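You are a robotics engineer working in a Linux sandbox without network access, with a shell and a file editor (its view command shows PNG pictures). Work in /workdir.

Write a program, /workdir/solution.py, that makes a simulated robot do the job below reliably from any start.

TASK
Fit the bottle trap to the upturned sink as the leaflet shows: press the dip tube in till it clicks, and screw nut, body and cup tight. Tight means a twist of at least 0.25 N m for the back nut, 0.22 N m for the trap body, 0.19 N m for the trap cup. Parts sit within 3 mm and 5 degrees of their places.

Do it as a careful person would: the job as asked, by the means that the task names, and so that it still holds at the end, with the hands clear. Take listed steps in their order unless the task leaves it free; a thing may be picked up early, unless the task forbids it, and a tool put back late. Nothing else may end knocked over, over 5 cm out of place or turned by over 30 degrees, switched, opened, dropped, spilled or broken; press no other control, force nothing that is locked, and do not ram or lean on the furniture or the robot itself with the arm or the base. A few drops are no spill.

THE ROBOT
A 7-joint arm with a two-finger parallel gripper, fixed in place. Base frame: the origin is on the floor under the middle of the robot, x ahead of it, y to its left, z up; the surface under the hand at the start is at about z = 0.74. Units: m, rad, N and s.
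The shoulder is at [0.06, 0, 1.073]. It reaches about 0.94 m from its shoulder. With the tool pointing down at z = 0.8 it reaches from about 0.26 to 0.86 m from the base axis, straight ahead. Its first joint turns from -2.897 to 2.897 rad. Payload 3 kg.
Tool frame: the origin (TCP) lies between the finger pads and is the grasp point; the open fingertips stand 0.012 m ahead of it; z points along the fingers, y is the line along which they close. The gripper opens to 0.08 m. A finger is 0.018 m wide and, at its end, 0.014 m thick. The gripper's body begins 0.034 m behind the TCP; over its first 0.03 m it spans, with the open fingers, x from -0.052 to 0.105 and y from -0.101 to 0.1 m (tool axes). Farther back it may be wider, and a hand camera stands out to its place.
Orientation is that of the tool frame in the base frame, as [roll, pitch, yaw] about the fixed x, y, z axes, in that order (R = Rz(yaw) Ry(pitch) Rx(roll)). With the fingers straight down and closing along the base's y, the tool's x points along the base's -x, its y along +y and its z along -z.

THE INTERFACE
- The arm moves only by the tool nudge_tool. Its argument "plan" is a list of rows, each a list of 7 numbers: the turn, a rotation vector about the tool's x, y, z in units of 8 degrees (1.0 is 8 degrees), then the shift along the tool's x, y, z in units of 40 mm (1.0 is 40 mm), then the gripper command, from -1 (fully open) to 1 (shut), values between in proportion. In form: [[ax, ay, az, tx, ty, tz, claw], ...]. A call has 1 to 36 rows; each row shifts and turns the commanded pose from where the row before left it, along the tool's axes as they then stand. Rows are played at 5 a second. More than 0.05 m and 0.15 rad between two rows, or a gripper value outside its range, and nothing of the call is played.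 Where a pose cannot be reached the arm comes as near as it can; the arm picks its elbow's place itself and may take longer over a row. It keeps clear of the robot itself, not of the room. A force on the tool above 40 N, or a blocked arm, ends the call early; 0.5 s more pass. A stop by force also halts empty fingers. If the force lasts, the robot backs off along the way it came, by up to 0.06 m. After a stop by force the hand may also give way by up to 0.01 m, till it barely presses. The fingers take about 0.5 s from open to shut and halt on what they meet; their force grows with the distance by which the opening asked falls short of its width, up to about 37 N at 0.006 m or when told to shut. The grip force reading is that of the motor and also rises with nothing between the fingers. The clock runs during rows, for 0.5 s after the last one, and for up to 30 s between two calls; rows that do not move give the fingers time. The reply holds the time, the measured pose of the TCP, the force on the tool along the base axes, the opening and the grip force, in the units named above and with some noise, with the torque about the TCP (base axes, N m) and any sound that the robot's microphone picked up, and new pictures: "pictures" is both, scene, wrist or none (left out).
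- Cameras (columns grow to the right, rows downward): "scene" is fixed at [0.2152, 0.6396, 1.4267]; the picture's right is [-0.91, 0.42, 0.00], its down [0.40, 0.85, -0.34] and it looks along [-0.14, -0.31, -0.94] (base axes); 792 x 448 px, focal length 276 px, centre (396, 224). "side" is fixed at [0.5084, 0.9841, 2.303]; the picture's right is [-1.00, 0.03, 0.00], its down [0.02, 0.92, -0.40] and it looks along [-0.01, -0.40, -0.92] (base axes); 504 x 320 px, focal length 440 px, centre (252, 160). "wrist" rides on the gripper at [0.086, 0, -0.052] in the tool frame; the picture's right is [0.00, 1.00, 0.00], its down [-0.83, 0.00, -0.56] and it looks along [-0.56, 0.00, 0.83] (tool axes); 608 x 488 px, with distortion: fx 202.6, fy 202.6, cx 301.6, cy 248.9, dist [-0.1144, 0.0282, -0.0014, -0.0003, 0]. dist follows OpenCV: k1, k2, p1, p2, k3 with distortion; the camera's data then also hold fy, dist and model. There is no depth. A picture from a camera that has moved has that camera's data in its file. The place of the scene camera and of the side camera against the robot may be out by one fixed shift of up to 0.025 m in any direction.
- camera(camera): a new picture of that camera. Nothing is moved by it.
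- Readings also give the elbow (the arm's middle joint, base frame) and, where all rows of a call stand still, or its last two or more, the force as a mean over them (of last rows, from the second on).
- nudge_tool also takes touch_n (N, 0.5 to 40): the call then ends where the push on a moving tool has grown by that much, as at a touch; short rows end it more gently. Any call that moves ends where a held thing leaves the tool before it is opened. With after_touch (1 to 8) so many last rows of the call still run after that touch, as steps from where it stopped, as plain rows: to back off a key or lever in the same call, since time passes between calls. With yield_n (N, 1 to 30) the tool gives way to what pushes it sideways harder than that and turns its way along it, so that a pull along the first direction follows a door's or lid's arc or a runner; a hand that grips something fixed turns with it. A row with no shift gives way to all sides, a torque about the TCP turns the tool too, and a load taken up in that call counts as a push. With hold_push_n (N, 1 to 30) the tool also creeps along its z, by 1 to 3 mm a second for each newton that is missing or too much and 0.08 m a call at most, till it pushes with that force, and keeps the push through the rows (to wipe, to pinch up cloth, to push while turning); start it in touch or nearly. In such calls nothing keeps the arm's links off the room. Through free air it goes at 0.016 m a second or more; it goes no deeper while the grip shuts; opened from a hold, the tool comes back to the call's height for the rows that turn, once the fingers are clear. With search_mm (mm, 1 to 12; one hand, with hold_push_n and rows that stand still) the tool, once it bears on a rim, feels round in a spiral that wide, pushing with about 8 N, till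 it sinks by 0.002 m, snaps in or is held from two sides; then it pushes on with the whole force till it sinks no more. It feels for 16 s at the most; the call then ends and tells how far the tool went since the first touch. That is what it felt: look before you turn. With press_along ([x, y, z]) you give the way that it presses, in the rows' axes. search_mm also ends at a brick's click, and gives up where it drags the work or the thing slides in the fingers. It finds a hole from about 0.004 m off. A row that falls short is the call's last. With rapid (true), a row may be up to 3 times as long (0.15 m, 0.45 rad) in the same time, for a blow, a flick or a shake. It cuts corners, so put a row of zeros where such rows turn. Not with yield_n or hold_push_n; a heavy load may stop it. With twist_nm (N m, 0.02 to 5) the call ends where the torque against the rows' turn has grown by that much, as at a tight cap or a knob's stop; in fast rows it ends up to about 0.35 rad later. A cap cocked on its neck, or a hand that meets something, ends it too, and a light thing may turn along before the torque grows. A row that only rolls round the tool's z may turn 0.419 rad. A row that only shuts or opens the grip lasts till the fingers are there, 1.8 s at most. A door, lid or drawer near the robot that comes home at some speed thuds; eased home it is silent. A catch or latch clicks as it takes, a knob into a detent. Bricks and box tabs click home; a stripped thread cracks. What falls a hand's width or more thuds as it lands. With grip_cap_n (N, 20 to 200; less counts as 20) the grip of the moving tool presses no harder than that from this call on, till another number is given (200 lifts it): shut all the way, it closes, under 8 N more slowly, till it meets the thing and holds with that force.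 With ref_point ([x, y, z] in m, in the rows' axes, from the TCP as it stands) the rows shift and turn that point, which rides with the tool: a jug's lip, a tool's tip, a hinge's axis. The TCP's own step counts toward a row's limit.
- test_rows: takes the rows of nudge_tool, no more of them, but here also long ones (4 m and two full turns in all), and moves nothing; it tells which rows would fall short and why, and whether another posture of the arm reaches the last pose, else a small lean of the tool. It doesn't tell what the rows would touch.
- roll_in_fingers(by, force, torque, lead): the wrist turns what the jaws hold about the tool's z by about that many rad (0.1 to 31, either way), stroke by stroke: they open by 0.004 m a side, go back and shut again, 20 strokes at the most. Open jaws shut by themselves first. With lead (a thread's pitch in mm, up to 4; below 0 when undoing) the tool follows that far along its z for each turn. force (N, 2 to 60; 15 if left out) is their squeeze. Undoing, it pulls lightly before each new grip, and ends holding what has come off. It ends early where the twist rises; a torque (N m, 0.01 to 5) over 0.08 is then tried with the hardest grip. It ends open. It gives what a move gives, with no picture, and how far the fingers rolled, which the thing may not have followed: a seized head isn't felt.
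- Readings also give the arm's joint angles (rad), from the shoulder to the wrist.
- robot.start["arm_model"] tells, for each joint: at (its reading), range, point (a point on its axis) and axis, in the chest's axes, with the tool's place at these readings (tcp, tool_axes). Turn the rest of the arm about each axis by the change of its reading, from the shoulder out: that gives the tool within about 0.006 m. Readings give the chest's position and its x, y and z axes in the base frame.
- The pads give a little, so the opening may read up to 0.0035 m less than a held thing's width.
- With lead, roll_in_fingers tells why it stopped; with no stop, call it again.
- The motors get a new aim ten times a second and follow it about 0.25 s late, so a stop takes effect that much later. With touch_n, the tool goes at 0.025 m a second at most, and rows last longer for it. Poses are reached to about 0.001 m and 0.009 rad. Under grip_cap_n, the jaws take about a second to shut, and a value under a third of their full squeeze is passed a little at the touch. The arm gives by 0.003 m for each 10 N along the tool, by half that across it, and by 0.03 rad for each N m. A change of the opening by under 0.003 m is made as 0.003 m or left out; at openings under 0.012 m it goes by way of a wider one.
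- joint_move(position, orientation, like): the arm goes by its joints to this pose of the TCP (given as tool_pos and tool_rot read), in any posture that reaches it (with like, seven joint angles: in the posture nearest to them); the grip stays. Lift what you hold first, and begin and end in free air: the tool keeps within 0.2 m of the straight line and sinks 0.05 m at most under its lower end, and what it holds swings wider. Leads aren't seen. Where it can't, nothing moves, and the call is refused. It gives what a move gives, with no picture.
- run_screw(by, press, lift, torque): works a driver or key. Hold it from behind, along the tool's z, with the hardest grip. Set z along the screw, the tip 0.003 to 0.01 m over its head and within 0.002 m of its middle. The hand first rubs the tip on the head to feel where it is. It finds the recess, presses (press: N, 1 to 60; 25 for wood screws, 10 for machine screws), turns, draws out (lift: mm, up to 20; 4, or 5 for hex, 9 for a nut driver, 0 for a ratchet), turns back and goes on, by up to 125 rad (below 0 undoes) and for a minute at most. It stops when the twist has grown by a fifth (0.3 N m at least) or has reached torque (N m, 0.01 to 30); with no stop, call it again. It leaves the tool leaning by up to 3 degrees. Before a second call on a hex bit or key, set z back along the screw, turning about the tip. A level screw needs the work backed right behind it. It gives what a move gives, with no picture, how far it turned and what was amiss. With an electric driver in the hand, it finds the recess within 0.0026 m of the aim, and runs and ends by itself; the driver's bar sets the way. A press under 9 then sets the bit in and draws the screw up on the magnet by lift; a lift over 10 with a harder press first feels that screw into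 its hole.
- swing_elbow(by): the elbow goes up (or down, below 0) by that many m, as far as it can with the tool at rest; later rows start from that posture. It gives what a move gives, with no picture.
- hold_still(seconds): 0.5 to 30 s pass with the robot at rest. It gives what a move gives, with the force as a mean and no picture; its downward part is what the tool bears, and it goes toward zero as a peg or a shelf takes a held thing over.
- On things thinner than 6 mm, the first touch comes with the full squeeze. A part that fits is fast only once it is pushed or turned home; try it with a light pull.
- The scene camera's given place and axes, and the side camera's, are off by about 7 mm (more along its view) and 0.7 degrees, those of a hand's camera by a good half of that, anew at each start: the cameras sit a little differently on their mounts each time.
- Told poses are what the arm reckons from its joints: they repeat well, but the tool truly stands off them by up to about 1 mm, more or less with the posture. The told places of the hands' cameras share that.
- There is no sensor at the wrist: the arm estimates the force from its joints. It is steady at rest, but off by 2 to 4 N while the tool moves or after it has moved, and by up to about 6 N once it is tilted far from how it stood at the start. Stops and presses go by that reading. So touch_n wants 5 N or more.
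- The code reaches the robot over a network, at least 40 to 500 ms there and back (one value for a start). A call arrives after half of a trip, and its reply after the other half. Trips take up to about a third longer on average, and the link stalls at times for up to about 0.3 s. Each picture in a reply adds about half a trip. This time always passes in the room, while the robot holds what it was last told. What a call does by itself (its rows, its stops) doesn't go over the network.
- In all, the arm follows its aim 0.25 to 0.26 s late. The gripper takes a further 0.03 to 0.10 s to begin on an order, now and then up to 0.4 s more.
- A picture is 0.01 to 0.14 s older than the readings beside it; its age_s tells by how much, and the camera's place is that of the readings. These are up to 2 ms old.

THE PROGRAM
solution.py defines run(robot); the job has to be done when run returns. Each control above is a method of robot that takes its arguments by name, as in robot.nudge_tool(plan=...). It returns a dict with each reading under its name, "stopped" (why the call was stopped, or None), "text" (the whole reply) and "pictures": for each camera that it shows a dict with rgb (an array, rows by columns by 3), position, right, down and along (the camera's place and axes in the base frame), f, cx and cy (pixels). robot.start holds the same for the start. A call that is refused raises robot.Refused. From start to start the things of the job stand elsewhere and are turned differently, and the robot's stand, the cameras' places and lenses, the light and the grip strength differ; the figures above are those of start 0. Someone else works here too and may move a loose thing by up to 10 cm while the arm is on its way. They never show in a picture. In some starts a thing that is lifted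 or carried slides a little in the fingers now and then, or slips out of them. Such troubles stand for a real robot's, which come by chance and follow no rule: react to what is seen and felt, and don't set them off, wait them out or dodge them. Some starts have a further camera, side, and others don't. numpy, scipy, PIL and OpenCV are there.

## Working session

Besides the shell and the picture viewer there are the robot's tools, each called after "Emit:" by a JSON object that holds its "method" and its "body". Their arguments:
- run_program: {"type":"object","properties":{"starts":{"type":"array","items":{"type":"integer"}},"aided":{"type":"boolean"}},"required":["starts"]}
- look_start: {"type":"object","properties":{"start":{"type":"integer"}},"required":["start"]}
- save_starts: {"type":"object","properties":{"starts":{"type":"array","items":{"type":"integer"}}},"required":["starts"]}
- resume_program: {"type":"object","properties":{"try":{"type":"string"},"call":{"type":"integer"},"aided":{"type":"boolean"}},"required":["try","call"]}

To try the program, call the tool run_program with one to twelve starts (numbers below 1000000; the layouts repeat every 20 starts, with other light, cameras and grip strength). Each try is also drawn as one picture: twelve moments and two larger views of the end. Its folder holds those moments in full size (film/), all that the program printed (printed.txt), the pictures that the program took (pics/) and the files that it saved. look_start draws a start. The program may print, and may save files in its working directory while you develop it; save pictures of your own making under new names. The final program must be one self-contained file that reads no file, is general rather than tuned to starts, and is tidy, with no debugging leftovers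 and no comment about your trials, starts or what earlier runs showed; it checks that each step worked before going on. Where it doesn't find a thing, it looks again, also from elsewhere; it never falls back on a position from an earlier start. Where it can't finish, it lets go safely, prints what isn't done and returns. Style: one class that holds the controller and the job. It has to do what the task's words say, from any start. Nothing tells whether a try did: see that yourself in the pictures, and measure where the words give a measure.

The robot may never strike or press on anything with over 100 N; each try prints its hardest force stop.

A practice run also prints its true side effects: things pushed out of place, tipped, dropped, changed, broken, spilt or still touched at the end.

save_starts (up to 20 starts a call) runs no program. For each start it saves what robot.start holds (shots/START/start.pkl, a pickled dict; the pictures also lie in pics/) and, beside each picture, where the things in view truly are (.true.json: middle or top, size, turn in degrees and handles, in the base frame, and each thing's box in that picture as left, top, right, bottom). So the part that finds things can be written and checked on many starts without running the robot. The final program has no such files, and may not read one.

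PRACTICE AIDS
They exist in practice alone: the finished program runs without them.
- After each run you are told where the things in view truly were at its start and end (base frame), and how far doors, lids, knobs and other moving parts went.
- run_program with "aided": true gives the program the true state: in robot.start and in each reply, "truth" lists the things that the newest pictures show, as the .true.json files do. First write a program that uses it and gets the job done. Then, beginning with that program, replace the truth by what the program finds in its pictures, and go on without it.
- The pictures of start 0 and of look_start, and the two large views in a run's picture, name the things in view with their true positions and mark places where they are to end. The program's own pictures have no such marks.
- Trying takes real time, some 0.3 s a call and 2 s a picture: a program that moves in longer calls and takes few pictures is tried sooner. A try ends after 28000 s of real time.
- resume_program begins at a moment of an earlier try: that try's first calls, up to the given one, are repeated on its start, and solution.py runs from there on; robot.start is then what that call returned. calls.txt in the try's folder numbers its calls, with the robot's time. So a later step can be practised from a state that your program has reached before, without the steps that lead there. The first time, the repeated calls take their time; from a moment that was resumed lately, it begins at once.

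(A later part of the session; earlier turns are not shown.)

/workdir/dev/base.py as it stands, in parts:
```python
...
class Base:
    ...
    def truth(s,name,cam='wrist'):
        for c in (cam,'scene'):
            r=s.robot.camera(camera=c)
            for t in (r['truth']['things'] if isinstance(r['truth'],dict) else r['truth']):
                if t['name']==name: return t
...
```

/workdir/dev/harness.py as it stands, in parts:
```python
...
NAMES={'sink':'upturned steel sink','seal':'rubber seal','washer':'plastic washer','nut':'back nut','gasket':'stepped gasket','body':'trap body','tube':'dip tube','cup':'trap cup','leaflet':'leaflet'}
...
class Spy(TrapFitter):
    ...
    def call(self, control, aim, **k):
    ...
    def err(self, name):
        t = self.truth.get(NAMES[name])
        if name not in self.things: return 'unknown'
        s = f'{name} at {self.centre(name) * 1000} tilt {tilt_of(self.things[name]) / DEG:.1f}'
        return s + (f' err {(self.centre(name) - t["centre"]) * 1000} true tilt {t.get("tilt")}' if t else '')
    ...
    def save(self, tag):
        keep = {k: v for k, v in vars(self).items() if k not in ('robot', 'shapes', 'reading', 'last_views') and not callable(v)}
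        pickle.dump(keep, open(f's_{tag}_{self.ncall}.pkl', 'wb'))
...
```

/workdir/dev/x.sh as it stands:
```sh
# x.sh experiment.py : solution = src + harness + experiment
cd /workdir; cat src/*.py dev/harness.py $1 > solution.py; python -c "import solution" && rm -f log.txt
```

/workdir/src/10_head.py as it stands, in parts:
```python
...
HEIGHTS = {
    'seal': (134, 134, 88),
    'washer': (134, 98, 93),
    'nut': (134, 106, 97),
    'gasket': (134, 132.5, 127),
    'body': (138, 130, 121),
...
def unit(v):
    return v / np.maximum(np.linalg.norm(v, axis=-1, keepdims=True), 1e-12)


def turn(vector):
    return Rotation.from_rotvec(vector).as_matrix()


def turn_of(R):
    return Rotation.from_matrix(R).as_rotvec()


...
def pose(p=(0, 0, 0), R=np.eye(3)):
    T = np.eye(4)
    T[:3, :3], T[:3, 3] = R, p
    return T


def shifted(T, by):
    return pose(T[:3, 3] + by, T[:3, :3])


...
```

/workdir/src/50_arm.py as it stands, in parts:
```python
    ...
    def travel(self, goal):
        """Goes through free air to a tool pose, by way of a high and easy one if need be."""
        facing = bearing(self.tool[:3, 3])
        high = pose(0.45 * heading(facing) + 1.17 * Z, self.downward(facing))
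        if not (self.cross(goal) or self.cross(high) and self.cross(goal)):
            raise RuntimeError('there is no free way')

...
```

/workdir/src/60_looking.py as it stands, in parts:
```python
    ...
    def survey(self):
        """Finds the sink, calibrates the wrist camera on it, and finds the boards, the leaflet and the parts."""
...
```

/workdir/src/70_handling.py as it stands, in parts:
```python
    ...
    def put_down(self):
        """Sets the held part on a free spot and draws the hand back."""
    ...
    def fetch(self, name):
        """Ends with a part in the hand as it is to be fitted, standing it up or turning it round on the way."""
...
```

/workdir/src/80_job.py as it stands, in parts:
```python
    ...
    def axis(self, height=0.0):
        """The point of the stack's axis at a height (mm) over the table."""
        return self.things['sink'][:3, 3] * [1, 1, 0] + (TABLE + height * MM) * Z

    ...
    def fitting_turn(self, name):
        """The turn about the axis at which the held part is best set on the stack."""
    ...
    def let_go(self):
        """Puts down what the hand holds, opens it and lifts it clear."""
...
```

Emit:
{"method": "resume_program", "body": {"try": "044_start24", "call": 130, "aided": true}}

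```text
start 24: the program ran to its end; ended at 570 s after 127 calls; force stops 0; side effects: none; picture: runs/045_start24/film.png
truly, at the start (base frame, m): upturned steel sink middle [0.347, 0.353, 0.807], turned 55.0 degrees; rubber seal middle [0.149, 0.583, 0.762], turned -55.0 degrees; plastic washer middle [0.086, 0.674, 0.762], turned -55.0 degrees; stepped gasket middle [0.122, 0.733, 0.757], turned 123.0 degrees; back nut middle [0.236, 0.702, 0.756], turned -76.0 degrees; trap body middle [0.501, 0.156, 0.777], turned -10.0 degrees; dip tube middle [0.613, 0.233, 0.765], turned -11.0 degrees; trap cup middle [0.692, 0.185, 0.778], turned -53.0 degrees; parts board middle [0.105, 0.62, 0.75], turned -55.0 degrees; leaflet middle [0.627, 0.523, 0.873], turned -45.0 degrees
truly, at the end (base frame, m): upturned steel sink middle [0.346, 0.353, 0.807], turned 58.0 degrees; rubber seal middle [0.346, 0.353, 0.83], turned 52.0 degrees; plastic washer middle [0.346, 0.353, 0.835], turned -33.0 degrees; stepped gasket middle [0.122, 0.733, 0.757], turned 123.0 degrees; back nut middle [0.346, 0.353, 0.844], turned 155.0 degrees; trap body middle [0.501, 0.156, 0.777], turned -10.0 degrees; dip tube middle [0.613, 0.233, 0.765], turned -11.0 degrees; trap cup middle [0.692, 0.185, 0.778], turned -53.0 degrees; leaflet middle [0.627, 0.523, 0.873], turned -45.0 degrees; parts board middle [0.577, 0.137, 0.761], turned -39.0 degrees; parts board middle [0.105, 0.62, 0.75], turned -55.0 degrees
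seal: fitted
washer: fitted
calls 222 pics 59 clock 570.1 real 248
```

```bash
cd /workdir; grep -v '\] *\. ' runs/045_start24/log.txt | grep -vE 'match|track_stack' | cut -c1-190 | head -90
```

```text
[95 292s]  > install nut
[95 292s]    > fetch nut
[95 292s]      > locate nut
[95 292s]        > confirm_loose nut [234.8 702.4 756. ]
[99 301s]        < confirm_loose = False nut at [234.8 702.4 756. ] tilt 20.6 err [-1.2  0.4  0. ] true tilt 20 (7s)
[103 309s]        > confirm_loose nut [406.5 569.7 748.2]
[107 317s]        < confirm_loose = True nut at [407.3 568.2 747. ] tilt 180.0 err [ 171.3 -133.8   -9. ] true tilt 20 (7s)
[107 317s]      < locate = None  (21s)
[107 317s]      < plan_grasp nut = None  (0s)
[107 317s]      < plan_grasp nut = None  (0s)
[107 317s]      < plan_grasp nut = None  (0s)
[107 317s]      < plan_grasp nut = plan(cost 0.5 slant 180 h -4 op 70 skew 0)  (2s)
[107 317s]      > pick nut plan(cost 0.5 slant 180 h -4 op 70 skew 0)
[116 336s]        < check_load view = None nut at [407.  567.4 786.7] tilt 179.8 err [-0.  -0.6 -0.3] true tilt 180 load [0.3 0.  4.5] axis [ -0.   0. 100.] (0s)
[116 336s]      < pick = None  (12s)
[116 336s]      > put_down
[116 336s]        < plan_rest = [[195.3 622.9 770.5],0]  (0s)
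[120 342s]        < check_load view = None nut at [195.1 623.2 789.4] tilt 179.8 err [0.1 0.2 0.4] true tilt 180 load [0.3 0.  4.5] axis [ -0.   0. 100.] (0s)
[126 351s]      < put_down = None  (15s)
[126 351s]      > locate nut
[126 351s]        > confirm_loose nut [195.7 622.6 761.3]
[130 358s]        < confirm_loose = True nut at [195.2 622.9 759. ] tilt 180.0 err [ 0.2 -0.1 -0. ] true tilt 180 (7s)
[130 358s]      < locate = None  (7s)
[130 358s]      < plan_grasp nut = None  (0s)
[130 358s]      < plan_grasp nut = None  (0s)
[130 358s]      < plan_grasp nut = plan(cost 2.1 slant 140 h -6 op 70 skew 0)  (1s)
[130 358s]      > pick nut plan(cost 2.1 slant 140 h -6 op 70 skew 0)
[138 376s]        < check_load view = None nut at [195.  622.9 798.8] tilt 179.8 err [ 0.  -0.1 -0.2] true tilt 180 load [-1.5  0.   7.4] axis [-64.3  -0.2  76.6] (0s)
[138 376s]      < pick = None  (11s)
[138 376s]      > put_down
[138 376s]        < plan_rest = [[208.2 618.8 804.2],0.020]  (0s)
[140 382s]        < check_load view = None nut at [195.6 622.5 828.8] tilt 96.2 err [-0.4  0.5 -0.2] true tilt 96 load [-1.7  0.1  7.4] axis [-64.3  -0.5  76.6] (0s)
[145 389s]      < put_down = None  (12s)
[145 389s]      > locate nut
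[145 389s]        > confirm_loose nut [195.  623.2 779.2]
[149 397s]        < confirm_loose = False nut at [195.  623.2 779.2] tilt 96.2 err [-42.   14.2  20.2] true tilt 0 (8s)
[153 406s]        > confirm_loose nut [237.  609.4 759. ]
[157 414s]        < confirm_loose = True nut at [237.  609.3 759. ] tilt 0.0 err [-0.   0.3 -0. ] true tilt 0 (7s)
[157 414s]      < locate = None  (21s)
[157 414s]      < plan_grasp nut = plan(cost 0.0 slant 0 h 18 op 67 skew 0)  (0s)
[157 414s]      > pick nut plan(cost 0.0 slant 0 h 18 op 67 skew 0)
[165 429s]        < check_load view = None nut at [236.3 609.2 798.4] tilt 0.2 err [0.3 0.2 0.4] true tilt 0 load [ 0.1  0.  18.5] axis [   0.   -0. -100.] (0s)
[165 429s]      < pick = None  (8s)
[165 429s]    < fetch = None  (109s)
[165 429s]    > set_on nut
[165 429s]      > hover nut
[168 436s]        < check_load view = None nut at [346.7 353.5 910.6] tilt 0.1 err [-0.3  0.5 -0.4] true tilt 0 load [ 0.1  0.1 18.5] axis [   0.    -0.1 -100. ] (0s)
[170 439s]        < check_load view = None nut at [346.6 352.8 890.1] tilt 0.1 err [-0.4 -0.2  0.1] true tilt 0 load [ 0.   0.1 18.5] axis [   0.    -0.1 -100. ] (0s)
[170 439s]      < hover = arr  (10s)
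[172 448s]      < lower 103.000 = 106.188  (5s)
[172 448s]    < set_on = None  (16s)
[172 448s]    > screw nut
[176 462s]      > regrip nut
[180 468s]      < regrip = None  (3s)
[182 478s]      > regrip nut
[186 484s]      < regrip = None  (3s)
[188 494s]      > regrip nut
[192 501s]      < regrip = None  (3s)
[194 510s]      > regrip nut
[198 517s]      < regrip = None  (3s)
[200 526s]      > regrip nut
[204 533s]      < regrip = None  (4s)
[206 543s]      > regrip nut
[210 550s]      < regrip = None  (5s)
[211 551s]      > tighten nut
[215 558s]      < tighten = True  (10s)
[217 561s]    < screw = True  (112s)
[217 561s]    > inspect nut
[217 561s]      > seen_on_stack nut
[222 570s]      < seen_on_stack = True nut at [346.4 353.7 844. ] tilt 0.8 err [ 0.4  0.7 -0. ] true tilt 0 sink at [346.3 353.6 807. ] tilt 0.0 err [ 0.3  0.6 -0. ] true tilt 0 (10s)
[222 570s]    < inspect = True  (10s)
[222 570s]  < install = None  (247s)
```

```bash
cd /workdir; cat > dev/e_chaos.py <<'E'

def refetch(f, name):
    for attempt in range(6):
        try:
            f.fetch(name); return True
        except (RuntimeError, ValueError, f.robot.Refused) as e:
            print('   ', name, 'trouble:', str(e)[:70], f.ncall); f.let_go()
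    return False
def throw(f, name, rng):
    goal = pose(f.axis(HEIGHTS[name][0] + 30), f.fitting_turn(name)) @ np.linalg.inv(f.load)
    start = f.tool; frac = rng.uniform(0.25, 0.95)
    p = start[:3, 3] + (goal - start)[:3, 3] * frac; p[2] = max(goal[2, 3], start[2, 3]) + 0.01
    R = start[:3, :3] @ turn(turn_of(start[:3, :3].T @ goal[:3, :3]) * frac)
    way = unit((goal - start)[:3, 3] * (X + Y))
    try: f.travel(pose(p - 0.06 * way, R))
    except RuntimeError as e:
        if 'left the tool' in str(e): raise
        f.travel(shifted(goal, -0.12 * way + 0.01 * Z))
    shut = float(np.clip(1 - f.opening / 0.04, -1, 1)); step = (f.aim[:3, :3].T @ way * rng.uniform(0.4, 0.8)).tolist()
    f.call('nudge_tool', shifted(f.aim, 0 * way), plan=[[0, 0, 0, *step, shut]] + [[0, 0, 0, *step, -1]] * 3)
    f.aim = f.tool; f.opening = 0.08
def run(robot):
    t0 = time.time(); f = Spy(robot); rng = np.random.default_rng(int(robot.start['tool_pos'][0] * 1e4) + SEED)
    f.survey()
    for name in rng.permutation(CHAOS)[:NPARTS].tolist():
        for k in range(4):
            f.save(name); n0 = f.ncall
            ok = refetch(f, name); t = f.truth.get(NAMES[name], {})
            print(name, k, 'calls', n0, '-', f.ncall, 'OK' if ok else 'FAILED', f.err(name) if ok else '')
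            if not ok: break
            try:
                if k < 3 and time.time() - t0 < 1500: throw(f, name, rng)
                else: f.put_down(); break
            except (RuntimeError, robot.Refused) as e: print('    throw:', str(e)[:60])
            f.let_go()
        if time.time() - t0 > 1400: break
    print('calls', f.ncall, 'real %.0f' % (time.time() - t0))
SEED = 0; NPARTS = 4; CHAOS = ['nut', 'gasket', 'body', 'tube', 'cup']
E
sh dev/x.sh dev/e_chaos.py
```

```text
(no output)
```

Emit:
{"method": "run_program", "body": {"starts": [32,33,34,35,36,37,38,39], "aided": true}}

```text
start 32: the program ran to its end; ended at 2783 s after 993 calls; force stops 0; side effects: tr body on the floor; tr body was dropped, not set down; tr nut was dropped, not set down; picture: runs/046_start32/film.png
truly, at the start (base frame, m): upturned steel sink middle [0.491, 0.37, 0.807], turned -50.0 degrees; rubber seal middle [0.326, 0.587, 0.762], turned -47.0 degrees; plastic washer middle [0.251, 0.668, 0.762], turned -47.0 degrees; stepped gasket middle [0.251, 0.565, 0.757], turned -8.0 degrees; back nut middle [0.394, 0.684, 0.759], turned 178.0 degrees; trap body middle [0.666, 0.174, 0.777], turned 34.0 degrees; dip tube middle [0.858, 0.29, 0.752], turned -114.0 degrees; trap cup middle [0.774, 0.094, 0.778], turned -13.0 degrees; parts board middle [0.277, 0.617, 0.75], turned -47.0 degrees; leaflet middle [0.729, 0.573, 0.873], turned -46.0 degrees
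truly, at the end (base frame, m): upturned steel sink middle [0.491, 0.37, 0.807], turned -50.0 degrees; rubber seal middle [0.335, 0.597, 0.762], turned -46.0 degrees; plastic washer middle [0.258, 0.676, 0.762], turned -46.0 degrees; stepped gasket middle [0.274, 0.511, 0.757], turned 87.0 degrees; back nut middle [0.18, 0.628, 0.759], turned 107.0 degrees; dip tube middle [0.698, 0.376, 0.752], turned 126.0 degrees; trap cup middle [0.775, 0.094, 0.778], turned -13.0 degrees; parts board middle [0.714, 0.15, 0.761], turned -41.0 degrees; leaflet middle [0.729, 0.573, 0.873], turned -46.0 degrees
nut 0 calls 28 - 40 OK nut at [394.1 684.2 798.3] tilt 0.2 err [ 0.1  0.2 -0.7] true tilt 0
nut 1 calls 44 - 64 OK nut at [420.9 603.4 798.9] tilt 0.0 err [-0.1  0.4 -0.1] true tilt 0
nut 2 calls 68 - 90 OK nut at [447.2 521.  786.8] tilt 0.2 err [ 0.2 -0.  -0.2] true tilt 0
nut 3 calls 95 - 137 OK nut at [171.2 620.4 798.8] tilt 0.1 err [-0.8 -0.6 -0.2] true tilt 180
    tube trouble: the tube is not where it was 181
tube 0 calls 145 - 249 OK tube at [743.9 -69.9 861.5] tilt 76.2 err [-0.1  0.1  0.5] true tilt 76
tube 1 calls 253 - 276 OK tube at [436.1 151.1 867.7] tilt 68.2 err [-0.9  0.1  0.7] true tilt 68
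    tube trouble: the tube is not where it was 294
    tube trouble: the tube is not where it was 309
    tube trouble: the tube is not where it was 319
    tube trouble: the fingers missed the tube 350
    tube trouble: the tube is not where it was 372
    tube trouble: the tube is not where it was 422
tube 2 calls 280 - 424 FAILED 
gasket 0 calls 424 - 436 OK gasket at [260.  574.  796.4] tilt 0.0 err [-0.   0.   0.4] true tilt 0
gasket 1 calls 440 - 460 OK gasket at [370.7 427.  783.9] tilt 5.2 err [ 0.7 -0.  -4.1] true tilt 170
gasket 2 calls 465 - 485 OK gasket at [428.6 408.7 861.4] tilt 15.4 err [ 0.6 -0.3 -0.6] true tilt 15
gasket 3 calls 489 - 513 OK gasket at [375.4 478.  785.4] tilt 0.0 err [ 0.4 -0.   0.4] true tilt 0
body 0 calls 523 - 562 OK body at [643.4 145.6 839.7] tilt 0.1 err [ 0.4 -0.4 -0.3] true tilt 0
body 1 calls 566 - 611 OK body at [607.5 143.2 840.6] tilt 0.1 err [-0.5 -0.8  0.6] true tilt 0
    body trouble: the body is not to be found 699
    body trouble: the body is not to be found 751
    body trouble: the body is not to be found 807
    body trouble: the body is not to be found 875
    body trouble: the body is not where it was 901
    body trouble: the body is not to be found 991
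body 2 calls 615 - 993 FAILED 
calls 993 real 3466

start 33: the program ran to its end; ended at 1552 s after 757 calls; force stops 0; side effects: tr nut was dropped, not set down; tr body was dropped, not set down; picture: runs/046_start33/film.png
truly, at the start (base frame, m): upturned steel sink middle [0.441, 0.226, 0.807], turned -72.0 degrees; rubber seal middle [0.265, 0.466, 0.762], turned -38.0 degrees; plastic washer middle [0.179, 0.534, 0.762], turned -38.0 degrees; stepped gasket middle [0.155, 0.464, 0.757], turned 29.0 degrees; back nut middle [0.346, 0.503, 0.759], turned 29.0 degrees; trap body middle [0.7, 0.087, 0.777], turned -141.0 degrees; dip tube middle [0.61, 0.051, 0.765], turned -96.0 degrees; trap cup middle [0.855, 0.025, 0.778], turned -68.0 degrees; parts board middle [0.213, 0.488, 0.75], turned -38.0 degrees; leaflet middle [0.675, 0.516, 0.873], turned -40.0 degrees
truly, at the end (base frame, m): upturned steel sink middle [0.453, 0.225, 0.807], turned -70.0 degrees; rubber seal middle [0.265, 0.466, 0.763], turned -38.0 degrees; plastic washer middle [0.179, 0.534, 0.762], turned -38.0 degrees; stepped gasket middle [0.155, 0.464, 0.757], turned 29.0 degrees; back nut middle [0.293, 0.463, 0.769], turned -158.0 degrees; trap body middle [0.652, -0.014, 0.8], turned 88.0 degrees; dip tube middle [0.635, 0.031, 0.764], turned -83.0 degrees; trap cup middle [0.582, 0.161, 0.769], turned 160.0 degrees; parts board middle [0.707, 0.04, 0.761], turned -45.0 degrees
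nut 0 calls 28 - 48 OK nut at [346.5 503.2 798.4] tilt 0.1 err [0.5 0.2 0.4] true tilt 0
nut 1 calls 52 - 72 OK nut at [378.7 408.3 787.3] tilt 0.2 err [-0.3  0.3  0.3] true tilt 0
    nut trouble: stopped in row 6: the held thing left the tool; the commanded pose is  101
nut 2 calls 77 - 124 OK nut at [379.  383.3 787.2] tilt 0.3 err [-1.   0.3  0.2] true tilt 180
    throw: the held thing left the tool; the commanded pose is now the 
nut 3 calls 127 - 140 OK nut at [386.8 381.6 787.1] tilt 0.0 err [-0.2  0.6  0.1] true tilt 180
cup 0 calls 148 - 200 OK cup at [855.7  24.8 817.9] tilt 0.0 err [ 0.7 -0.2 -0.1] true tilt 0
    cup trouble: the fingers missed the cup 375
    cup trouble: the cup is not where it was 389
    cup trouble: the cup is not where it was 403
    cup trouble: the fingers missed the cup 422
    cup trouble: the cup is not where it was 436
    cup trouble: the cup is not where it was 450
cup 1 calls 204 - 452 FAILED 
    body trouble: the fingers met something beside the body 470
    body trouble: the fingers met something beside the body 482
    body trouble: the fingers met something beside the body 494
body 0 calls 452 - 562 OK body at [651.5 -14.2 840.1] tilt 0.2 err [ 0.5 -0.2  0.1] true tilt 0
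    body trouble: the body is not where it was 640
    body trouble: the fingers missed the body 655
    body trouble: the fingers missed the body 670
body 1 calls 566 - 749 OK body at [651.2 -11.7 839.8] tilt 0.2 err [ 0.2  0.3 -0.2] true tilt 0
calls 757 real 1878

start 34: the program ran to its end; ended at 1512 s after 720 calls; force stops 1, the hardest at 40 N; side effects: tr tube on the floor; tr cup on the floor; picture: runs/046_start34/film.png
truly, at the start (base frame, m): upturned steel sink middle [0.46, -0.121, 0.807], turned -85.0 degrees; rubber seal middle [0.497, 0.153, 0.762], turned -88.0 degrees; plastic washer middle [0.493, 0.263, 0.762], turned -88.0 degrees; stepped gasket middle [0.416, 0.218, 0.757], turned -123.0 degrees; back nut middle [0.621, 0.18, 0.759], turned 76.0 degrees; trap body middle [0.504, -0.321, 0.774], turned -152.0 degrees; dip tube middle [0.63, -0.519, 0.752], turned 5.0 degrees; trap cup middle [0.571, -0.444, 0.778], turned 83.0 degrees; parts board middle [0.48, 0.207, 0.75], turned -88.0 degrees
truly, at the end (base frame, m): upturned steel sink middle [0.46, -0.121, 0.807], turned -85.0 degrees; rubber seal middle [0.497, 0.153, 0.762], turned -88.0 degrees; plastic washer middle [0.493, 0.263, 0.762], turned -88.0 degrees; stepped gasket middle [0.381, -0.433, 0.757], turned 164.0 degrees; back nut middle [0.621, 0.18, 0.759], turned 76.0 degrees; trap body middle [0.504, -0.321, 0.774], turned -152.0 degrees; dip tube middle [0.235, -0.41, 0.012], turned 114.0 degrees; trap cup middle [0.103, -0.548, 0.029], turned -165.0 degrees; leaflet middle [0.775, -0.251, 0.873], turned -92.0 degrees; parts board middle [0.48, 0.207, 0.75], turned -88.0 degrees; parts board middle [0.461, -0.458, 0.761], turned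 -89.0 degrees
gasket 0 calls 28 - 40 OK gasket at [416.2 217.8 797.1] tilt 0.1 err [ 0.2 -0.2  0.1] true tilt 0
    gasket trouble: stopped in row 1: the force on the tool passed its limit at 40 N (the  67
gasket 1 calls 44 - 103 OK gasket at [ 373.  -451.6  796.9] tilt 0.1 err [ 0.  -0.6 -0.1] true tilt 0
gasket 2 calls 107 - 132 OK gasket at [ 443.8 -179.3  865.4] tilt 11.5 err [-0.2  0.7  0.4] true tilt 12
gasket 3 calls 137 - 162 OK gasket at [ 440.9 -181.3  864.1] tilt 12.8 err [-0.1 -0.3 -0.9] true tilt 14
tube 0 calls 170 - 208 OK tube at [ 401.1 -647.5  870.4] tilt 65.5 err [-0.9  0.5  0.4] true tilt 66
tube 1 calls 212 - 253 OK tube at [ 423.9 -647.8  870.8] tilt 65.0 err [-0.1  0.2  0.8] true tilt 65
    tube trouble: the tube is not where it was 267
    tube trouble: the tube is not where it was 281
    tube trouble: the tube is not where it was 293
    tube trouble: the tube is not where it was 309
tube 2 calls 257 - 338 OK tube at [ 347.3 -232.6  870.9] tilt 65.0 err [-0.7  0.4  0.9] true tilt 65
    tube trouble: the tube is not where it was 362
    tube trouble: the tube is not where it was 381
    tube trouble: the tube is not where it was 418
    tube trouble: the tube is not where it was 455
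    tube trouble: the fingers missed the tube 470
    tube trouble: the tube is not where it was 480
tube 3 calls 342 - 482 FAILED 
cup 0 calls 482 - 495 OK cup at [ 571.1 -444.7  819. ] tilt 0.2 err [ 0.1 -0.7  0. ] true tilt 0
cup 1 calls 499 - 532 OK cup at [ 647.4 -332.4  806.3] tilt 0.1 err [ 0.4 -0.4  0.3] true tilt 0
cup 2 calls 537 - 620 OK cup at [ 510.4 -484.1  818.2] tilt 0.2 err [-0.6 -1.1  0.2] true tilt 0
    cup trouble: the cup is not where it was 648
    cup trouble: the cup is not where it was 662
    cup trouble: the cup is not where it was 676
    cup trouble: the cup is not where it was 690
    cup trouble: the cup is not where it was 704
    cup trouble: the cup is not where it was 718
cup 3 calls 624 - 720 FAILED 
calls 720 real 1468

start 35: the program ran to its end; ended at 1782 s after 671 calls; force stops 2, the hardest at 40 N; side effects: tr cup on the floor; tr body was dropped, not set down; picture: runs/046_start35/film.png
truly, at the start (base frame, m): upturned steel sink middle [0.467, -0.064, 0.807], turned -86.0 degrees; rubber seal middle [0.462, 0.198, 0.762], turned -91.0 degrees; plastic washer middle [0.464, 0.308, 0.762], turned -91.0 degrees; stepped gasket middle [0.564, 0.241, 0.757], turned 30.0 degrees; back nut middle [0.508, 0.392, 0.756], turned -24.0 degrees; trap body middle [0.544, -0.331, 0.777], turned -162.0 degrees; dip tube middle [0.525, -0.492, 0.764], turned 78.0 degrees; trap cup middle [0.449, -0.364, 0.778], turned -120.0 degrees; parts board middle [0.482, -0.367, 0.761], turned -92.0 degrees
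truly, at the end (base frame, m): upturned steel sink middle [0.467, -0.064, 0.807], turned -86.0 degrees; rubber seal middle [0.462, 0.198, 0.762], turned -91.0 degrees; plastic washer middle [0.464, 0.308, 0.762], turned -91.0 degrees; stepped gasket middle [0.564, 0.241, 0.757], turned 30.0 degrees; back nut middle [0.508, 0.392, 0.756], turned -24.0 degrees; trap body middle [0.564, -0.31, 0.8], turned 91.0 degrees; leaflet middle [0.746, 0.046, 0.873], turned -109.0 degrees; parts board middle [0.482, -0.367, 0.761], turned -92.0 degrees; parts board middle [0.448, 0.254, 0.75], turned -91.0 degrees
    body trouble: stopped in row 8: the force on the tool passed its limit at 40 N (the  46
body: stopped in row 5: the arm was blocked (hand on something outside); the commanded pose is now the measured one
body 0 calls 28 - 70 OK body at [ 559.2 -294.9  839.8] tilt 0.1 err [ 0.2  0.1 -0.2] true tilt 0
body 1 calls 75 - 124 OK body at [ 559.2 -294.8  839.1] tilt 0.0 err [0.2 0.2 0.1] true tilt 0
    body trouble: there is no free way 157
body: there is no free way
    body trouble: stopped in row 14: the force on the tool passed its limit at 40 N (the 180
body 2 calls 129 - 207 OK body at [ 559.  -296.7  840. ] tilt 0.1 err [-0.  -0.7 -0. ] true tilt 0
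body 3 calls 212 - 285 OK body at [ 559.5 -295.4  839.6] tilt 0.2 err [ 0.5 -0.4 -0.4] true tilt 0
cup 0 calls 295 - 308 OK cup at [ 448.9 -366.1  817.7] tilt 0.2 err [-0.1 -1.1 -0.3] true tilt 0
    cup trouble: the cup is not to be found 393
    cup trouble: the cup is not to be found 446
    cup trouble: the cup is not to be found 494
    cup trouble: the cup is not where it was 540
    cup trouble: the cup is not to be found 631
    cup trouble: the cup is not where it was 669
cup 1 calls 313 - 671 FAILED 
calls 671 real 2144

start 36: the program ran to its end; ended at 2112 s after 614 calls; force stops 0; side effects: tr body on the floor; tr body was dropped, not set down; picture: runs/046_start36/film.png
truly, at the start (base frame, m): upturned steel sink middle [0.507, 0.326, 0.807], turned -49.0 degrees; rubber seal middle [0.358, 0.528, 0.762], turned -48.0 degrees; plastic washer middle [0.285, 0.611, 0.762], turned -48.0 degrees; stepped gasket middle [0.247, 0.542, 0.757], turned -98.0 degrees; back nut middle [0.459, 0.546, 0.759], turned -61.0 degrees; trap body middle [0.661, 0.193, 0.773], turned -72.0 degrees; dip tube middle [0.667, 0.082, 0.765], turned -81.0 degrees; trap cup middle [0.835, 0.161, 0.778], turned -31.0 degrees; parts board middle [0.759, 0.1, 0.761], turned -41.0 degrees
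truly, at the end (base frame, m): upturned steel sink middle [0.507, 0.326, 0.807], turned -49.0 degrees; rubber seal middle [0.358, 0.528, 0.762], turned -48.0 degrees; plastic washer middle [0.285, 0.611, 0.762], turned -48.0 degrees; stepped gasket middle [0.247, 0.542, 0.757], turned -98.0 degrees; back nut middle [0.459, 0.546, 0.759], turned -61.0 degrees; dip tube middle [0.668, 0.077, 0.764], turned -81.0 degrees; trap cup middle [0.835, 0.161, 0.778], turned -31.0 degrees; parts board middle [0.31, 0.56, 0.75], turned -48.0 degrees; leaflet middle [0.739, 0.562, 0.873], turned -47.0 degrees
    body trouble: the body is not where it was 36
body 0 calls 28 - 75 OK body at [304.6 454.1 840.1] tilt 0.1 err [-0.4  0.1  0.1] true tilt 0
body 1 calls 79 - 128 OK body at [304.5 452.4 839.7] tilt 0.2 err [ 0.5 -0.6 -0.3] true tilt 0
    body trouble: the body is not to be found 242
    body trouble: the body is not to be found 317
    body trouble: the body is not to be found 388
    body trouble: the body is not to be found 463
    body trouble: the body is not to be found 537
    body trouble: the body is not to be found 612
body 2 calls 132 - 614 FAILED 
calls 614 real 3418

start 37: the program ran to its end; ended at 1324 s after 584 calls; force stops 1, the hardest at 40 N; side effects: tr nut was dropped, not set down; tr body was dropped, not set down; picture: runs/046_start37/film.png
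truly, at the start (base frame, m): upturned steel sink middle [0.381, 0.417, 0.807], turned -47.0 degrees; rubber seal middle [0.183, 0.589, 0.762], turned -42.0 degrees; plastic washer middle [0.101, 0.662, 0.762], turned -42.0 degrees; stepped gasket middle [0.121, 0.738, 0.757], turned 2.0 degrees; back nut middle [0.281, 0.641, 0.759], turned 124.0 degrees; trap body middle [0.518, 0.182, 0.774], turned 156.0 degrees; dip tube middle [0.616, 0.282, 0.765], turned -72.0 degrees; trap cup middle [0.709, 0.235, 0.778], turned 162.0 degrees; parts board middle [0.132, 0.614, 0.75], turned -42.0 degrees
truly, at the end (base frame, m): upturned steel sink middle [0.381, 0.417, 0.807], turned -47.0 degrees; rubber seal middle [0.183, 0.589, 0.762], turned -42.0 degrees; plastic washer middle [0.101, 0.662, 0.762], turned -42.0 degrees; stepped gasket middle [0.082, 0.558, 0.757], turned -24.0 degrees; back nut middle [0.653, 0.028, 0.759], turned -148.0 degrees; trap body middle [0.547, 0.132, 0.8], turned 173.0 degrees; dip tube middle [0.624, 0.269, 0.764], turned -66.0 degrees; trap cup middle [1.094, 0.358, 0.769], turned -163.0 degrees; parts board middle [0.132, 0.615, 0.75], turned -41.0 degrees
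body 0 calls 28 - 65 OK body at [555.3 144.3 840.3] tilt 0.2 err [0.3 0.3 0.3] true tilt 0
body 1 calls 69 - 81 OK body at [479.7 258.8 827.7] tilt 0.2 err [-2.3 13.8 -0.3] true tilt 0
body 2 calls 85 - 130 OK body at [539.8 126.5 840.5] tilt 0.3 err [ 0.8  0.5 -0.5] true tilt 0
body 3 calls 134 - 146 OK body at [473.7 244.8 827.6] tilt 0.2 err [-2.3 14.8  0.6] true tilt 0
cup 0 calls 154 - 167 OK cup at [709.8 234.7 818.5] tilt 0.2 err [ 0.8 -0.3  0.5] true tilt 0
    cup trouble: the cup is not where it was 230
    cup trouble: the cup is not where it was 244
    cup trouble: the cup is not where it was 258
    cup trouble: the cup is not where it was 272
    cup trouble: the cup is not where it was 286
    cup trouble: the cup is not where it was 300
cup 1 calls 172 - 302 FAILED 
nut 0 calls 302 - 314 OK nut at [280.8 642.1 798.7] tilt 0.2 err [-0.2  0.1 -0.3] true tilt 0
nut 1 calls 318 - 342 OK nut at [308.8 592.2 793.6] tilt 15.6 err [-0.2  0.2 -0.4] true tilt 16
nut 2 calls 347 - 371 OK nut at [305.8 594.7 794.9] tilt 18.0 err [-0.2  1.7 -0.1] true tilt 162
nut 3 calls 376 - 396 OK nut at [331.7 579.9 786.9] tilt 0.1 err [-0.3 -0.1 -0.1] true tilt 0
    gasket trouble: the gasket is not where it was 414
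gasket 0 calls 406 - 436 OK gasket at [165.3 709.4 796.7] tilt 0.1 err [-0.7  0.4 -0.3] true tilt 0
    gasket trouble: stopped in row 1: the force on the tool passed its limit at 40 N (the  458
    gasket trouble: the gasket is not to be found 556
gasket 1 calls 440 - 574 OK gasket at [208.2 709.4 796.8] tilt 0.2 err [ 0.2  0.4 -0.2] true tilt 0
calls 584 real 1595

start 38: the program ran to its end; ended at 1345 s after 547 calls; force stops 1, the hardest at 40 N; side effects: none; picture: runs/046_start38/film.png
truly, at the start (base frame, m): upturned steel sink middle [0.367, 0.391, 0.807], turned -38.0 degrees; rubber seal middle [0.197, 0.584, 0.762], turned -45.0 degrees; plastic washer middle [0.119, 0.662, 0.762], turned -45.0 degrees; stepped gasket middle [0.052, 0.608, 0.757], turned 111.0 degrees; back nut middle [0.129, 0.535, 0.759], turned -166.0 degrees; trap body middle [0.467, 0.129, 0.776], turned -178.0 degrees; dip tube middle [0.646, 0.264, 0.765], turned 22.0 degrees; trap cup middle [0.618, 0.169, 0.778], turned -9.0 degrees; parts board middle [0.148, 0.612, 0.75], turned -45.0 degrees
truly, at the end (base frame, m): upturned steel sink middle [0.367, 0.391, 0.807], turned -38.0 degrees; rubber seal middle [0.197, 0.584, 0.762], turned -45.0 degrees; plastic washer middle [0.119, 0.662, 0.762], turned -45.0 degrees; stepped gasket middle [0.622, 0.061, 0.757], turned -3.0 degrees; back nut middle [0.129, 0.535, 0.759], turned -166.0 degrees; trap body middle [0.531, 0.106, 0.778], turned 143.0 degrees; dip tube middle [0.616, 0.22, 0.764], turned -130.0 degrees; trap cup middle [0.58, 0.051, 0.781], turned 15.0 degrees; parts board middle [0.611, 0.128, 0.761], turned -37.0 degrees; leaflet middle [0.573, 0.609, 0.873], turned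 -40.0 degrees
cup 0 calls 28 - 41 OK cup at [617.8 168.7 818.7] tilt 0.2 err [ 0.8 -0.3 -0.3] true tilt 0
    cup trouble: the cup is not where it was 57
    cup trouble: the cup is not where it was 71
    cup trouble: the cup is not where it was 85
    cup trouble: the cup is not where it was 99
    cup trouble: the cup is not where it was 113
    cup trouble: the cup is not where it was 127
cup 1 calls 45 - 129 FAILED 
gasket 0 calls 129 - 141 OK gasket at [ 51.3 607.9 796.9] tilt 0.1 err [-0.7 -0.1 -0.1] true tilt 0
gasket 1 calls 145 - 165 OK gasket at [209.8 497.6 797.4] tilt 0.0 err [-0.2  0.6  0.4] true tilt 1
    gasket trouble: the held thing left the tool; the commanded pose is now the measured o 196
    gasket trouble: stopped in row 1: the force on the tool passed its limit at 40 N (the  228
    gasket trouble: the gasket is not to be found 311
gasket 2 calls 169 - 329 OK gasket at [ 54.8 709.9 795.6] tilt 58.8 err [-0.2 -0.1 -0.4] true tilt 58
gasket 3 calls 333 - 353 OK gasket at [210.5 350.5 785.7] tilt 0.1 err [ 1.5  0.5 -0.3] true tilt 1
tube 0 calls 363 - 404 OK tube at [697.2 312.2 867.9] tilt 68.5 err [-0.8  0.2 -0.1] true tilt 68
    tube trouble: the tube is not where it was 420
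tube 1 calls 408 - 473 OK tube at [401.  146.8 868.8] tilt 68.0 err [-0.  -0.2 -0.2] true tilt 68
    tube trouble: the tube is not where it was 489
tube 2 calls 477 - 538 OK tube at [697.7 312.2 867.9] tilt 68.5 err [-0.3  0.2  0.9] true tilt 69
calls 547 real 1640

start 39: the program ran to its end; ended at 1773 s after 741 calls; force stops 0; side effects: tr cup on the floor; picture: runs/046_start39/film.png
truly, at the start (base frame, m): upturned steel sink middle [0.48, 0.354, 0.807], turned -42.0 degrees; rubber seal middle [0.285, 0.509, 0.762], turned -53.0 degrees; plastic washer middle [0.22, 0.597, 0.762], turned -53.0 degrees; stepped gasket middle [0.331, 0.634, 0.757], turned 119.0 degrees; back nut middle [0.249, 0.418, 0.759], turned 170.0 degrees; trap body middle [0.614, 0.239, 0.77], turned 56.0 degrees; dip tube middle [0.676, 0.182, 0.764], turned -171.0 degrees; trap cup middle [0.834, 0.074, 0.778], turned 0.0 degrees; parts board middle [0.241, 0.544, 0.75], turned -53.0 degrees; leaflet middle [0.699, 0.518, 0.873], turned -47.0 degrees
truly, at the end (base frame, m): upturned steel sink middle [0.48, 0.354, 0.807], turned -42.0 degrees; rubber seal middle [0.285, 0.509, 0.762], turned -53.0 degrees; plastic washer middle [0.22, 0.597, 0.762], turned -53.0 degrees; stepped gasket middle [0.331, 0.634, 0.757], turned 119.0 degrees; back nut middle [0.249, 0.418, 0.759], turned 170.0 degrees; trap body middle [0.615, 0.24, 0.77], turned 52.0 degrees; dip tube middle [0.676, 0.182, 0.764], turned -171.0 degrees; trap cup middle [0.099, 0.293, 0.026], turned 130.0 degrees; parts board middle [0.241, 0.544, 0.75], turned -53.0 degrees; leaflet middle [0.7, 0.518, 0.873], turned -47.0 degrees
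cup 0 calls 28 - 41 OK cup at [834.6  74.2 817.8] tilt 0.1 err [ 0.6  0.2 -0.2] true tilt 0
    throw: the held thing left the tool; the commanded pose is now the 
cup 1 calls 44 - 57 OK cup at [831.8  81.3 818.3] tilt 0.2 err [0.8 0.3 0.3] true tilt 0
cup 2 calls 61 - 144 OK cup at [677.5  17.4 818.1] tilt 0.4 err [0.5 0.4 0.1] true tilt 0
    cup trouble: the cup is not to be found 282
    cup trouble: the cup is not to be found 405
    cup trouble: the cup is not to be found 512
    cup trouble: stopped in row 1: the arm was blocked (arm near the robot's body); the 552
    cup trouble: the cup is not to be found 632
    cup trouble: the cup is not to be found 739
cup 3 calls 148 - 741 FAILED 
calls 741 real 1963
```

```bash
cd /workdir; L() { grep -v '\] *\. ' runs/$1/log.txt | grep -vE 'match|track_stack|> |plan_grasp.*None|let_go|< locate|< fetch' | awk -F'[][ ]' -v a=$2 -v b=$3 '$2>=a && $2<=b' | cut -c1-170; }; echo 38; L 046_start38 45 90; echo 37;  L 046_start37 172 260; echo 34; L 046_start34 624 680; echo 34 tube;  L 046_start34 257 312
```

```text
38
[49 125s]    < seen_on_stack = False cup at [373.4 385.5 854.5] tilt 0.1 err [-183.6  321.5   73.5] true tilt 93 sink at [367.1 390.9 807. ] tilt 0.0 err [ 0.1 -0.1  0. ]
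[53 133s]      < confirm_loose = True cup at [358.5 381.1 855.3] tilt 2.7 err [-198.5  317.1   74.3] true tilt 93 (9s)
[53 133s]    < plan_grasp cup = plan(cost 0.1 slant 0 h 37 op 71 skew 0)  (0s)
[57 141s]    < pick = RAISED RuntimeError('the cup is not where it was')  (5s)
[63 152s]    < seen_on_stack = False cup at [358.5 381.1 855.3] tilt 2.7 err [-198.5  317.1   74.3] true tilt 93 sink at [367.5 390.9 807. ] tilt 0.0 err [ 0.5 -0.1  0. ]
[67 160s]      < confirm_loose = True cup at [358.8 383.  856.4] tilt 9.2 err [-198.2  319.    75.4] true tilt 93 (6s)
[67 160s]    < plan_grasp cup = plan(cost 0.2 slant 0 h 37 op 71 skew 0)  (1s)
[71 167s]    < pick = RAISED RuntimeError('the cup is not where it was')  (4s)
[77 179s]    < seen_on_stack = False cup at [358.8 383.  856.4] tilt 9.2 err [-198.2  319.    75.4] true tilt 93 sink at [367.3 390.9 807. ] tilt 0.0 err [ 0.3 -0.1  0. ]
[81 186s]      < confirm_loose = True cup at [358.8 382.5 856.9] tilt 9.6 err [-198.2  318.5   75.9] true tilt 93 (6s)
[81 186s]    < plan_grasp cup = plan(cost 0.3 slant 0 h 37 op 71 skew 0)  (1s)
[85 198s]    < pick = RAISED RuntimeError('the cup is not where it was')  (6s)
37
[176 372s]      < confirm_loose = False cup at [420.8 394.8 854.6] tilt 0.3 err [-673.2   36.8   85.6] true tilt 93 (7s)
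[184 408s]      < confirm_loose = False unknown (15s)
[188 419s]      < confirm_loose = False unknown (10s)
[194 431s]      < confirm_loose = False unknown (10s)
[202 453s]      < confirm_loose = False unknown (8s)
[206 462s]      < confirm_loose = False unknown (7s)
[214 482s]      < confirm_loose = False unknown (7s)
[218 490s]      < confirm_loose = False unknown (7s)
[226 518s]      < confirm_loose = True cup at [368.7 402.8 862.9] tilt 3.0 err [-725.3   44.8   93.9] true tilt 93 (14s)
[226 518s]    < plan_grasp cup = plan(cost 0.1 slant 0 h 37 op 71 skew 0)  (0s)
[230 524s]    < pick = RAISED RuntimeError('the cup is not where it was')  (4s)
[236 534s]    < seen_on_stack = False cup at [368.7 402.8 862.9] tilt 3.0 err [-725.3   44.8   93.9] true tilt 93 sink at [381.3 417.3 807. ] tilt 0.0 err [ 0.3  0.3 -0. 
[240 541s]      < confirm_loose = True cup at [372.9 408.6 856.5] tilt 9.7 err [-721.1   50.6   87.5] true tilt 93 (7s)
[240 541s]    < plan_grasp cup = plan(cost 0.1 slant 0 h 37 op 71 skew 0)  (1s)
[244 549s]    < pick = RAISED RuntimeError('the cup is not where it was')  (4s)
[250 559s]    < seen_on_stack = False cup at [372.9 408.6 856.5] tilt 9.7 err [-721.1   50.6   87.5] true tilt 93 sink at [381.4 417.1 807. ] tilt 0.0 err [ 0.4  0.1 -0. 
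[254 566s]      < confirm_loose = True cup at [373.7 409.1 854.8] tilt 8.4 err [-720.3   51.1   85.8] true tilt 93 (6s)
[254 566s]    < plan_grasp cup = plan(cost 0.2 slant 0 h 37 op 71 skew 0)  (1s)
[258 577s]    < pick = RAISED RuntimeError('the cup is not where it was')  (6s)
34
[628 1316s]    < seen_on_stack = False cup at [ 461.2 -126.8  854.5] tilt 0.1 err [358.2 421.2 825.5] true tilt 93 sink at [ 460.4 -120.9  807. ] tilt 0.0 err [ 0.4  0.1 
[632 1324s]      < confirm_loose = False cup at [ 461.2 -126.8  854.5] tilt 0.1 err [358.2 421.2 825.5] true tilt 93 (8s)
[636 1332s]      < confirm_loose = False unknown (3s)
[640 1354s]      < confirm_loose = False unknown (13s)
[644 1362s]      < confirm_loose = True cup at [ 450.4 -116.4  853. ] tilt 5.2 err [347.4 431.6 824. ] true tilt 93 (8s)
[644 1362s]    < plan_grasp cup = plan(cost 0.3 slant 0 h 37 op 71 skew 0)  (1s)
[648 1369s]    < pick = RAISED RuntimeError('the cup is not where it was')  (4s)
[654 1380s]    < seen_on_stack = False cup at [ 450.4 -116.4  853. ] tilt 5.2 err [347.4 431.6 824. ] true tilt 93 sink at [ 460.5 -121.3  807. ] tilt 0.0 err [ 0.5 -0.3 
[658 1387s]      < confirm_loose = True cup at [ 451.  -115.6  854. ] tilt 10.5 err [348.  432.4 825. ] true tilt 93 (7s)
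[658 1387s]    < plan_grasp cup = plan(cost 0.3 slant 0 h 37 op 71 skew 0)  (1s)
[662 1398s]    < pick = RAISED RuntimeError('the cup is not where it was')  (6s)
[668 1410s]    < seen_on_stack = False cup at [ 451.  -115.6  854. ] tilt 10.5 err [348.  432.4 825. ] true tilt 93 sink at [ 460.6 -121.1  807. ] tilt 0.0 err [ 0.6 -0.1
[672 1417s]      < confirm_loose = True cup at [ 451.3 -116.7  851.6] tilt 2.7 err [348.3 431.3 822.6] true tilt 93 (8s)
[672 1417s]    < plan_grasp cup = plan(cost 0.5 slant 0 h 37 op 71 skew 0)  (2s)
[676 1426s]    < pick = RAISED RuntimeError('the cup is not where it was')  (4s)
34 tube
[263 595s]      < confirm_loose = True tube at [ 438.7 -140.5  857.9] tilt 59.8 err [ 42.7 223.5  93.9] true tilt 90 (10s)
[263 595s]    < plan_grasp tube = plan(cost 1.2 slant 63 h 90 op 42 skew 0)  (2s)
[267 605s]    < pick = RAISED RuntimeError('the tube is not where it was')  (5s)
[273 618s]    < seen_on_stack = False tube at [ 438.7 -140.5  857.9] tilt 59.8 err [ 42.7 223.5  93.9] true tilt 90 sink at [ 460.3 -121.2  807. ] tilt 0.0 err [ 0.3 -0.2
[277 626s]      < confirm_loose = True tube at [ 419.  -143.2  878.6] tilt 0.0 err [ 23.  220.8 114.6] true tilt 90 (7s)
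[277 626s]    < plan_grasp tube = plan(cost 1.5 slant 48 h 92 op 42 skew 0)  (3s)
[281 635s]    < pick = RAISED RuntimeError('the tube is not where it was')  (4s)
[289 651s]      < confirm_loose = True tube at [ 432.3 -128.7  836.6] tilt 79.8 err [ 36.3 235.3  72.6] true tilt 90 (10s)
[289 651s]    < plan_grasp tube = plan(cost 3.9 slant 73 h 90 op 42 skew 0)  (1s)
[293 660s]    < pick = RAISED RuntimeError('the tube is not where it was')  (4s)
[299 672s]    < seen_on_stack = False tube at [ 432.3 -128.7  836.6] tilt 100.2 err [ 36.3 235.3  72.6] true tilt 90 sink at [ 460.2 -120.9  807. ] tilt 0.0 err [ 0.2  0.
[305 684s]      < confirm_loose = True tube at [ 451.  -152.4  859.9] tilt 54.3 err [ 55.  211.6  95.9] true tilt 90 (10s)
[305 684s]    < plan_grasp tube = plan(cost 1.3 slant 63 h 91 op 42 skew 0)  (1s)
[309 693s]    < pick = RAISED RuntimeError('the tube is not where it was')  (5s)
```

```bash
cd /workdir; cat > dev/slips.py <<'E'
import glob,re,sys
seen=set()
for log in sorted(glob.glob('/workdir/runs/*/log.txt')):
    lines=open(log).read().split('\n'); part=None
    for i,l in enumerate(lines):
        m=re.search(r'> pick (\w+)',l)
        if m: part=m.group(1)
        if re.search(r'\] +\. ',l) and 'left the tool' in l:
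            p=re.search(r' p \[([^\]]*)\]',l).group(1).split(); kind=re.search(r'\. (\w+)',l).group(1)
            nxt=next((x for x in lines[i:] if '< confirm_loose = True' in x or 'seen_on_stack = True' in x),'')
            q=re.search(r'at \[([^\]]*)\] tilt (\S+)',nxt)
            key=(log.split('start')[1],part,p[0][:3])
            if key in seen: continue
            seen.add(key)
            d=q and ((float(q.group(1).split()[0])-float(p[0]))**2+(float(q.group(1).split()[1])-float(p[1]))**2)**.5
            print(log.split('/')[3],part,kind,'tool z',p[2],'found %.0f mm away, tilt %s'%(d,q.group(2)) if q else 'not found')
E
python dev/slips.py
```

```text
034_start13 gasket nudge tool z 897.3 not found
035_start13 gasket nudge tool z 808.7 found 1 mm away, tilt 2.1
038_start2 tube joint tool z 884.9 found 9 mm away, tilt 90.0
040_start2 tube joint tool z 827.7 found 20 mm away, tilt 90.0
040_start4 gasket joint tool z 916.7 found 70 mm away, tilt 0.0
041_start2 nut nudge tool z 809.7 found 10 mm away, tilt 20.8
041_start2 nut nudge tool z 915.2 found 16 mm away, tilt 16.8
042_start26 body nudge tool z 813.3 found 72 mm away, tilt 88.9
042_start26 tube nudge tool z 1051.5 found 199 mm away, tilt 90.0
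044_start24 seal nudge tool z 800.7 found 24 mm away, tilt 0.0
044_start24 nut joint tool z 924.6 found 190 mm away, tilt 180.0
044_start28 body nudge tool z 889.6 found 11 mm away, tilt 0.0
044_start28 body nudge tool z 979.8 found 91 mm away, tilt 101.8
044_start30 tube joint tool z 854.4 found 30 mm away, tilt 90.0
046_start33 nut nudge tool z 874.6 found 88 mm away, tilt 0.0
046_start33 nut joint tool z 888.5 found 10 mm away, tilt 0.0
046_start38 gasket joint tool z 956.4 found 291 mm away, tilt 0.0
046_start39 cup joint tool z 844.8 found 7 mm away, tilt 0.0
```

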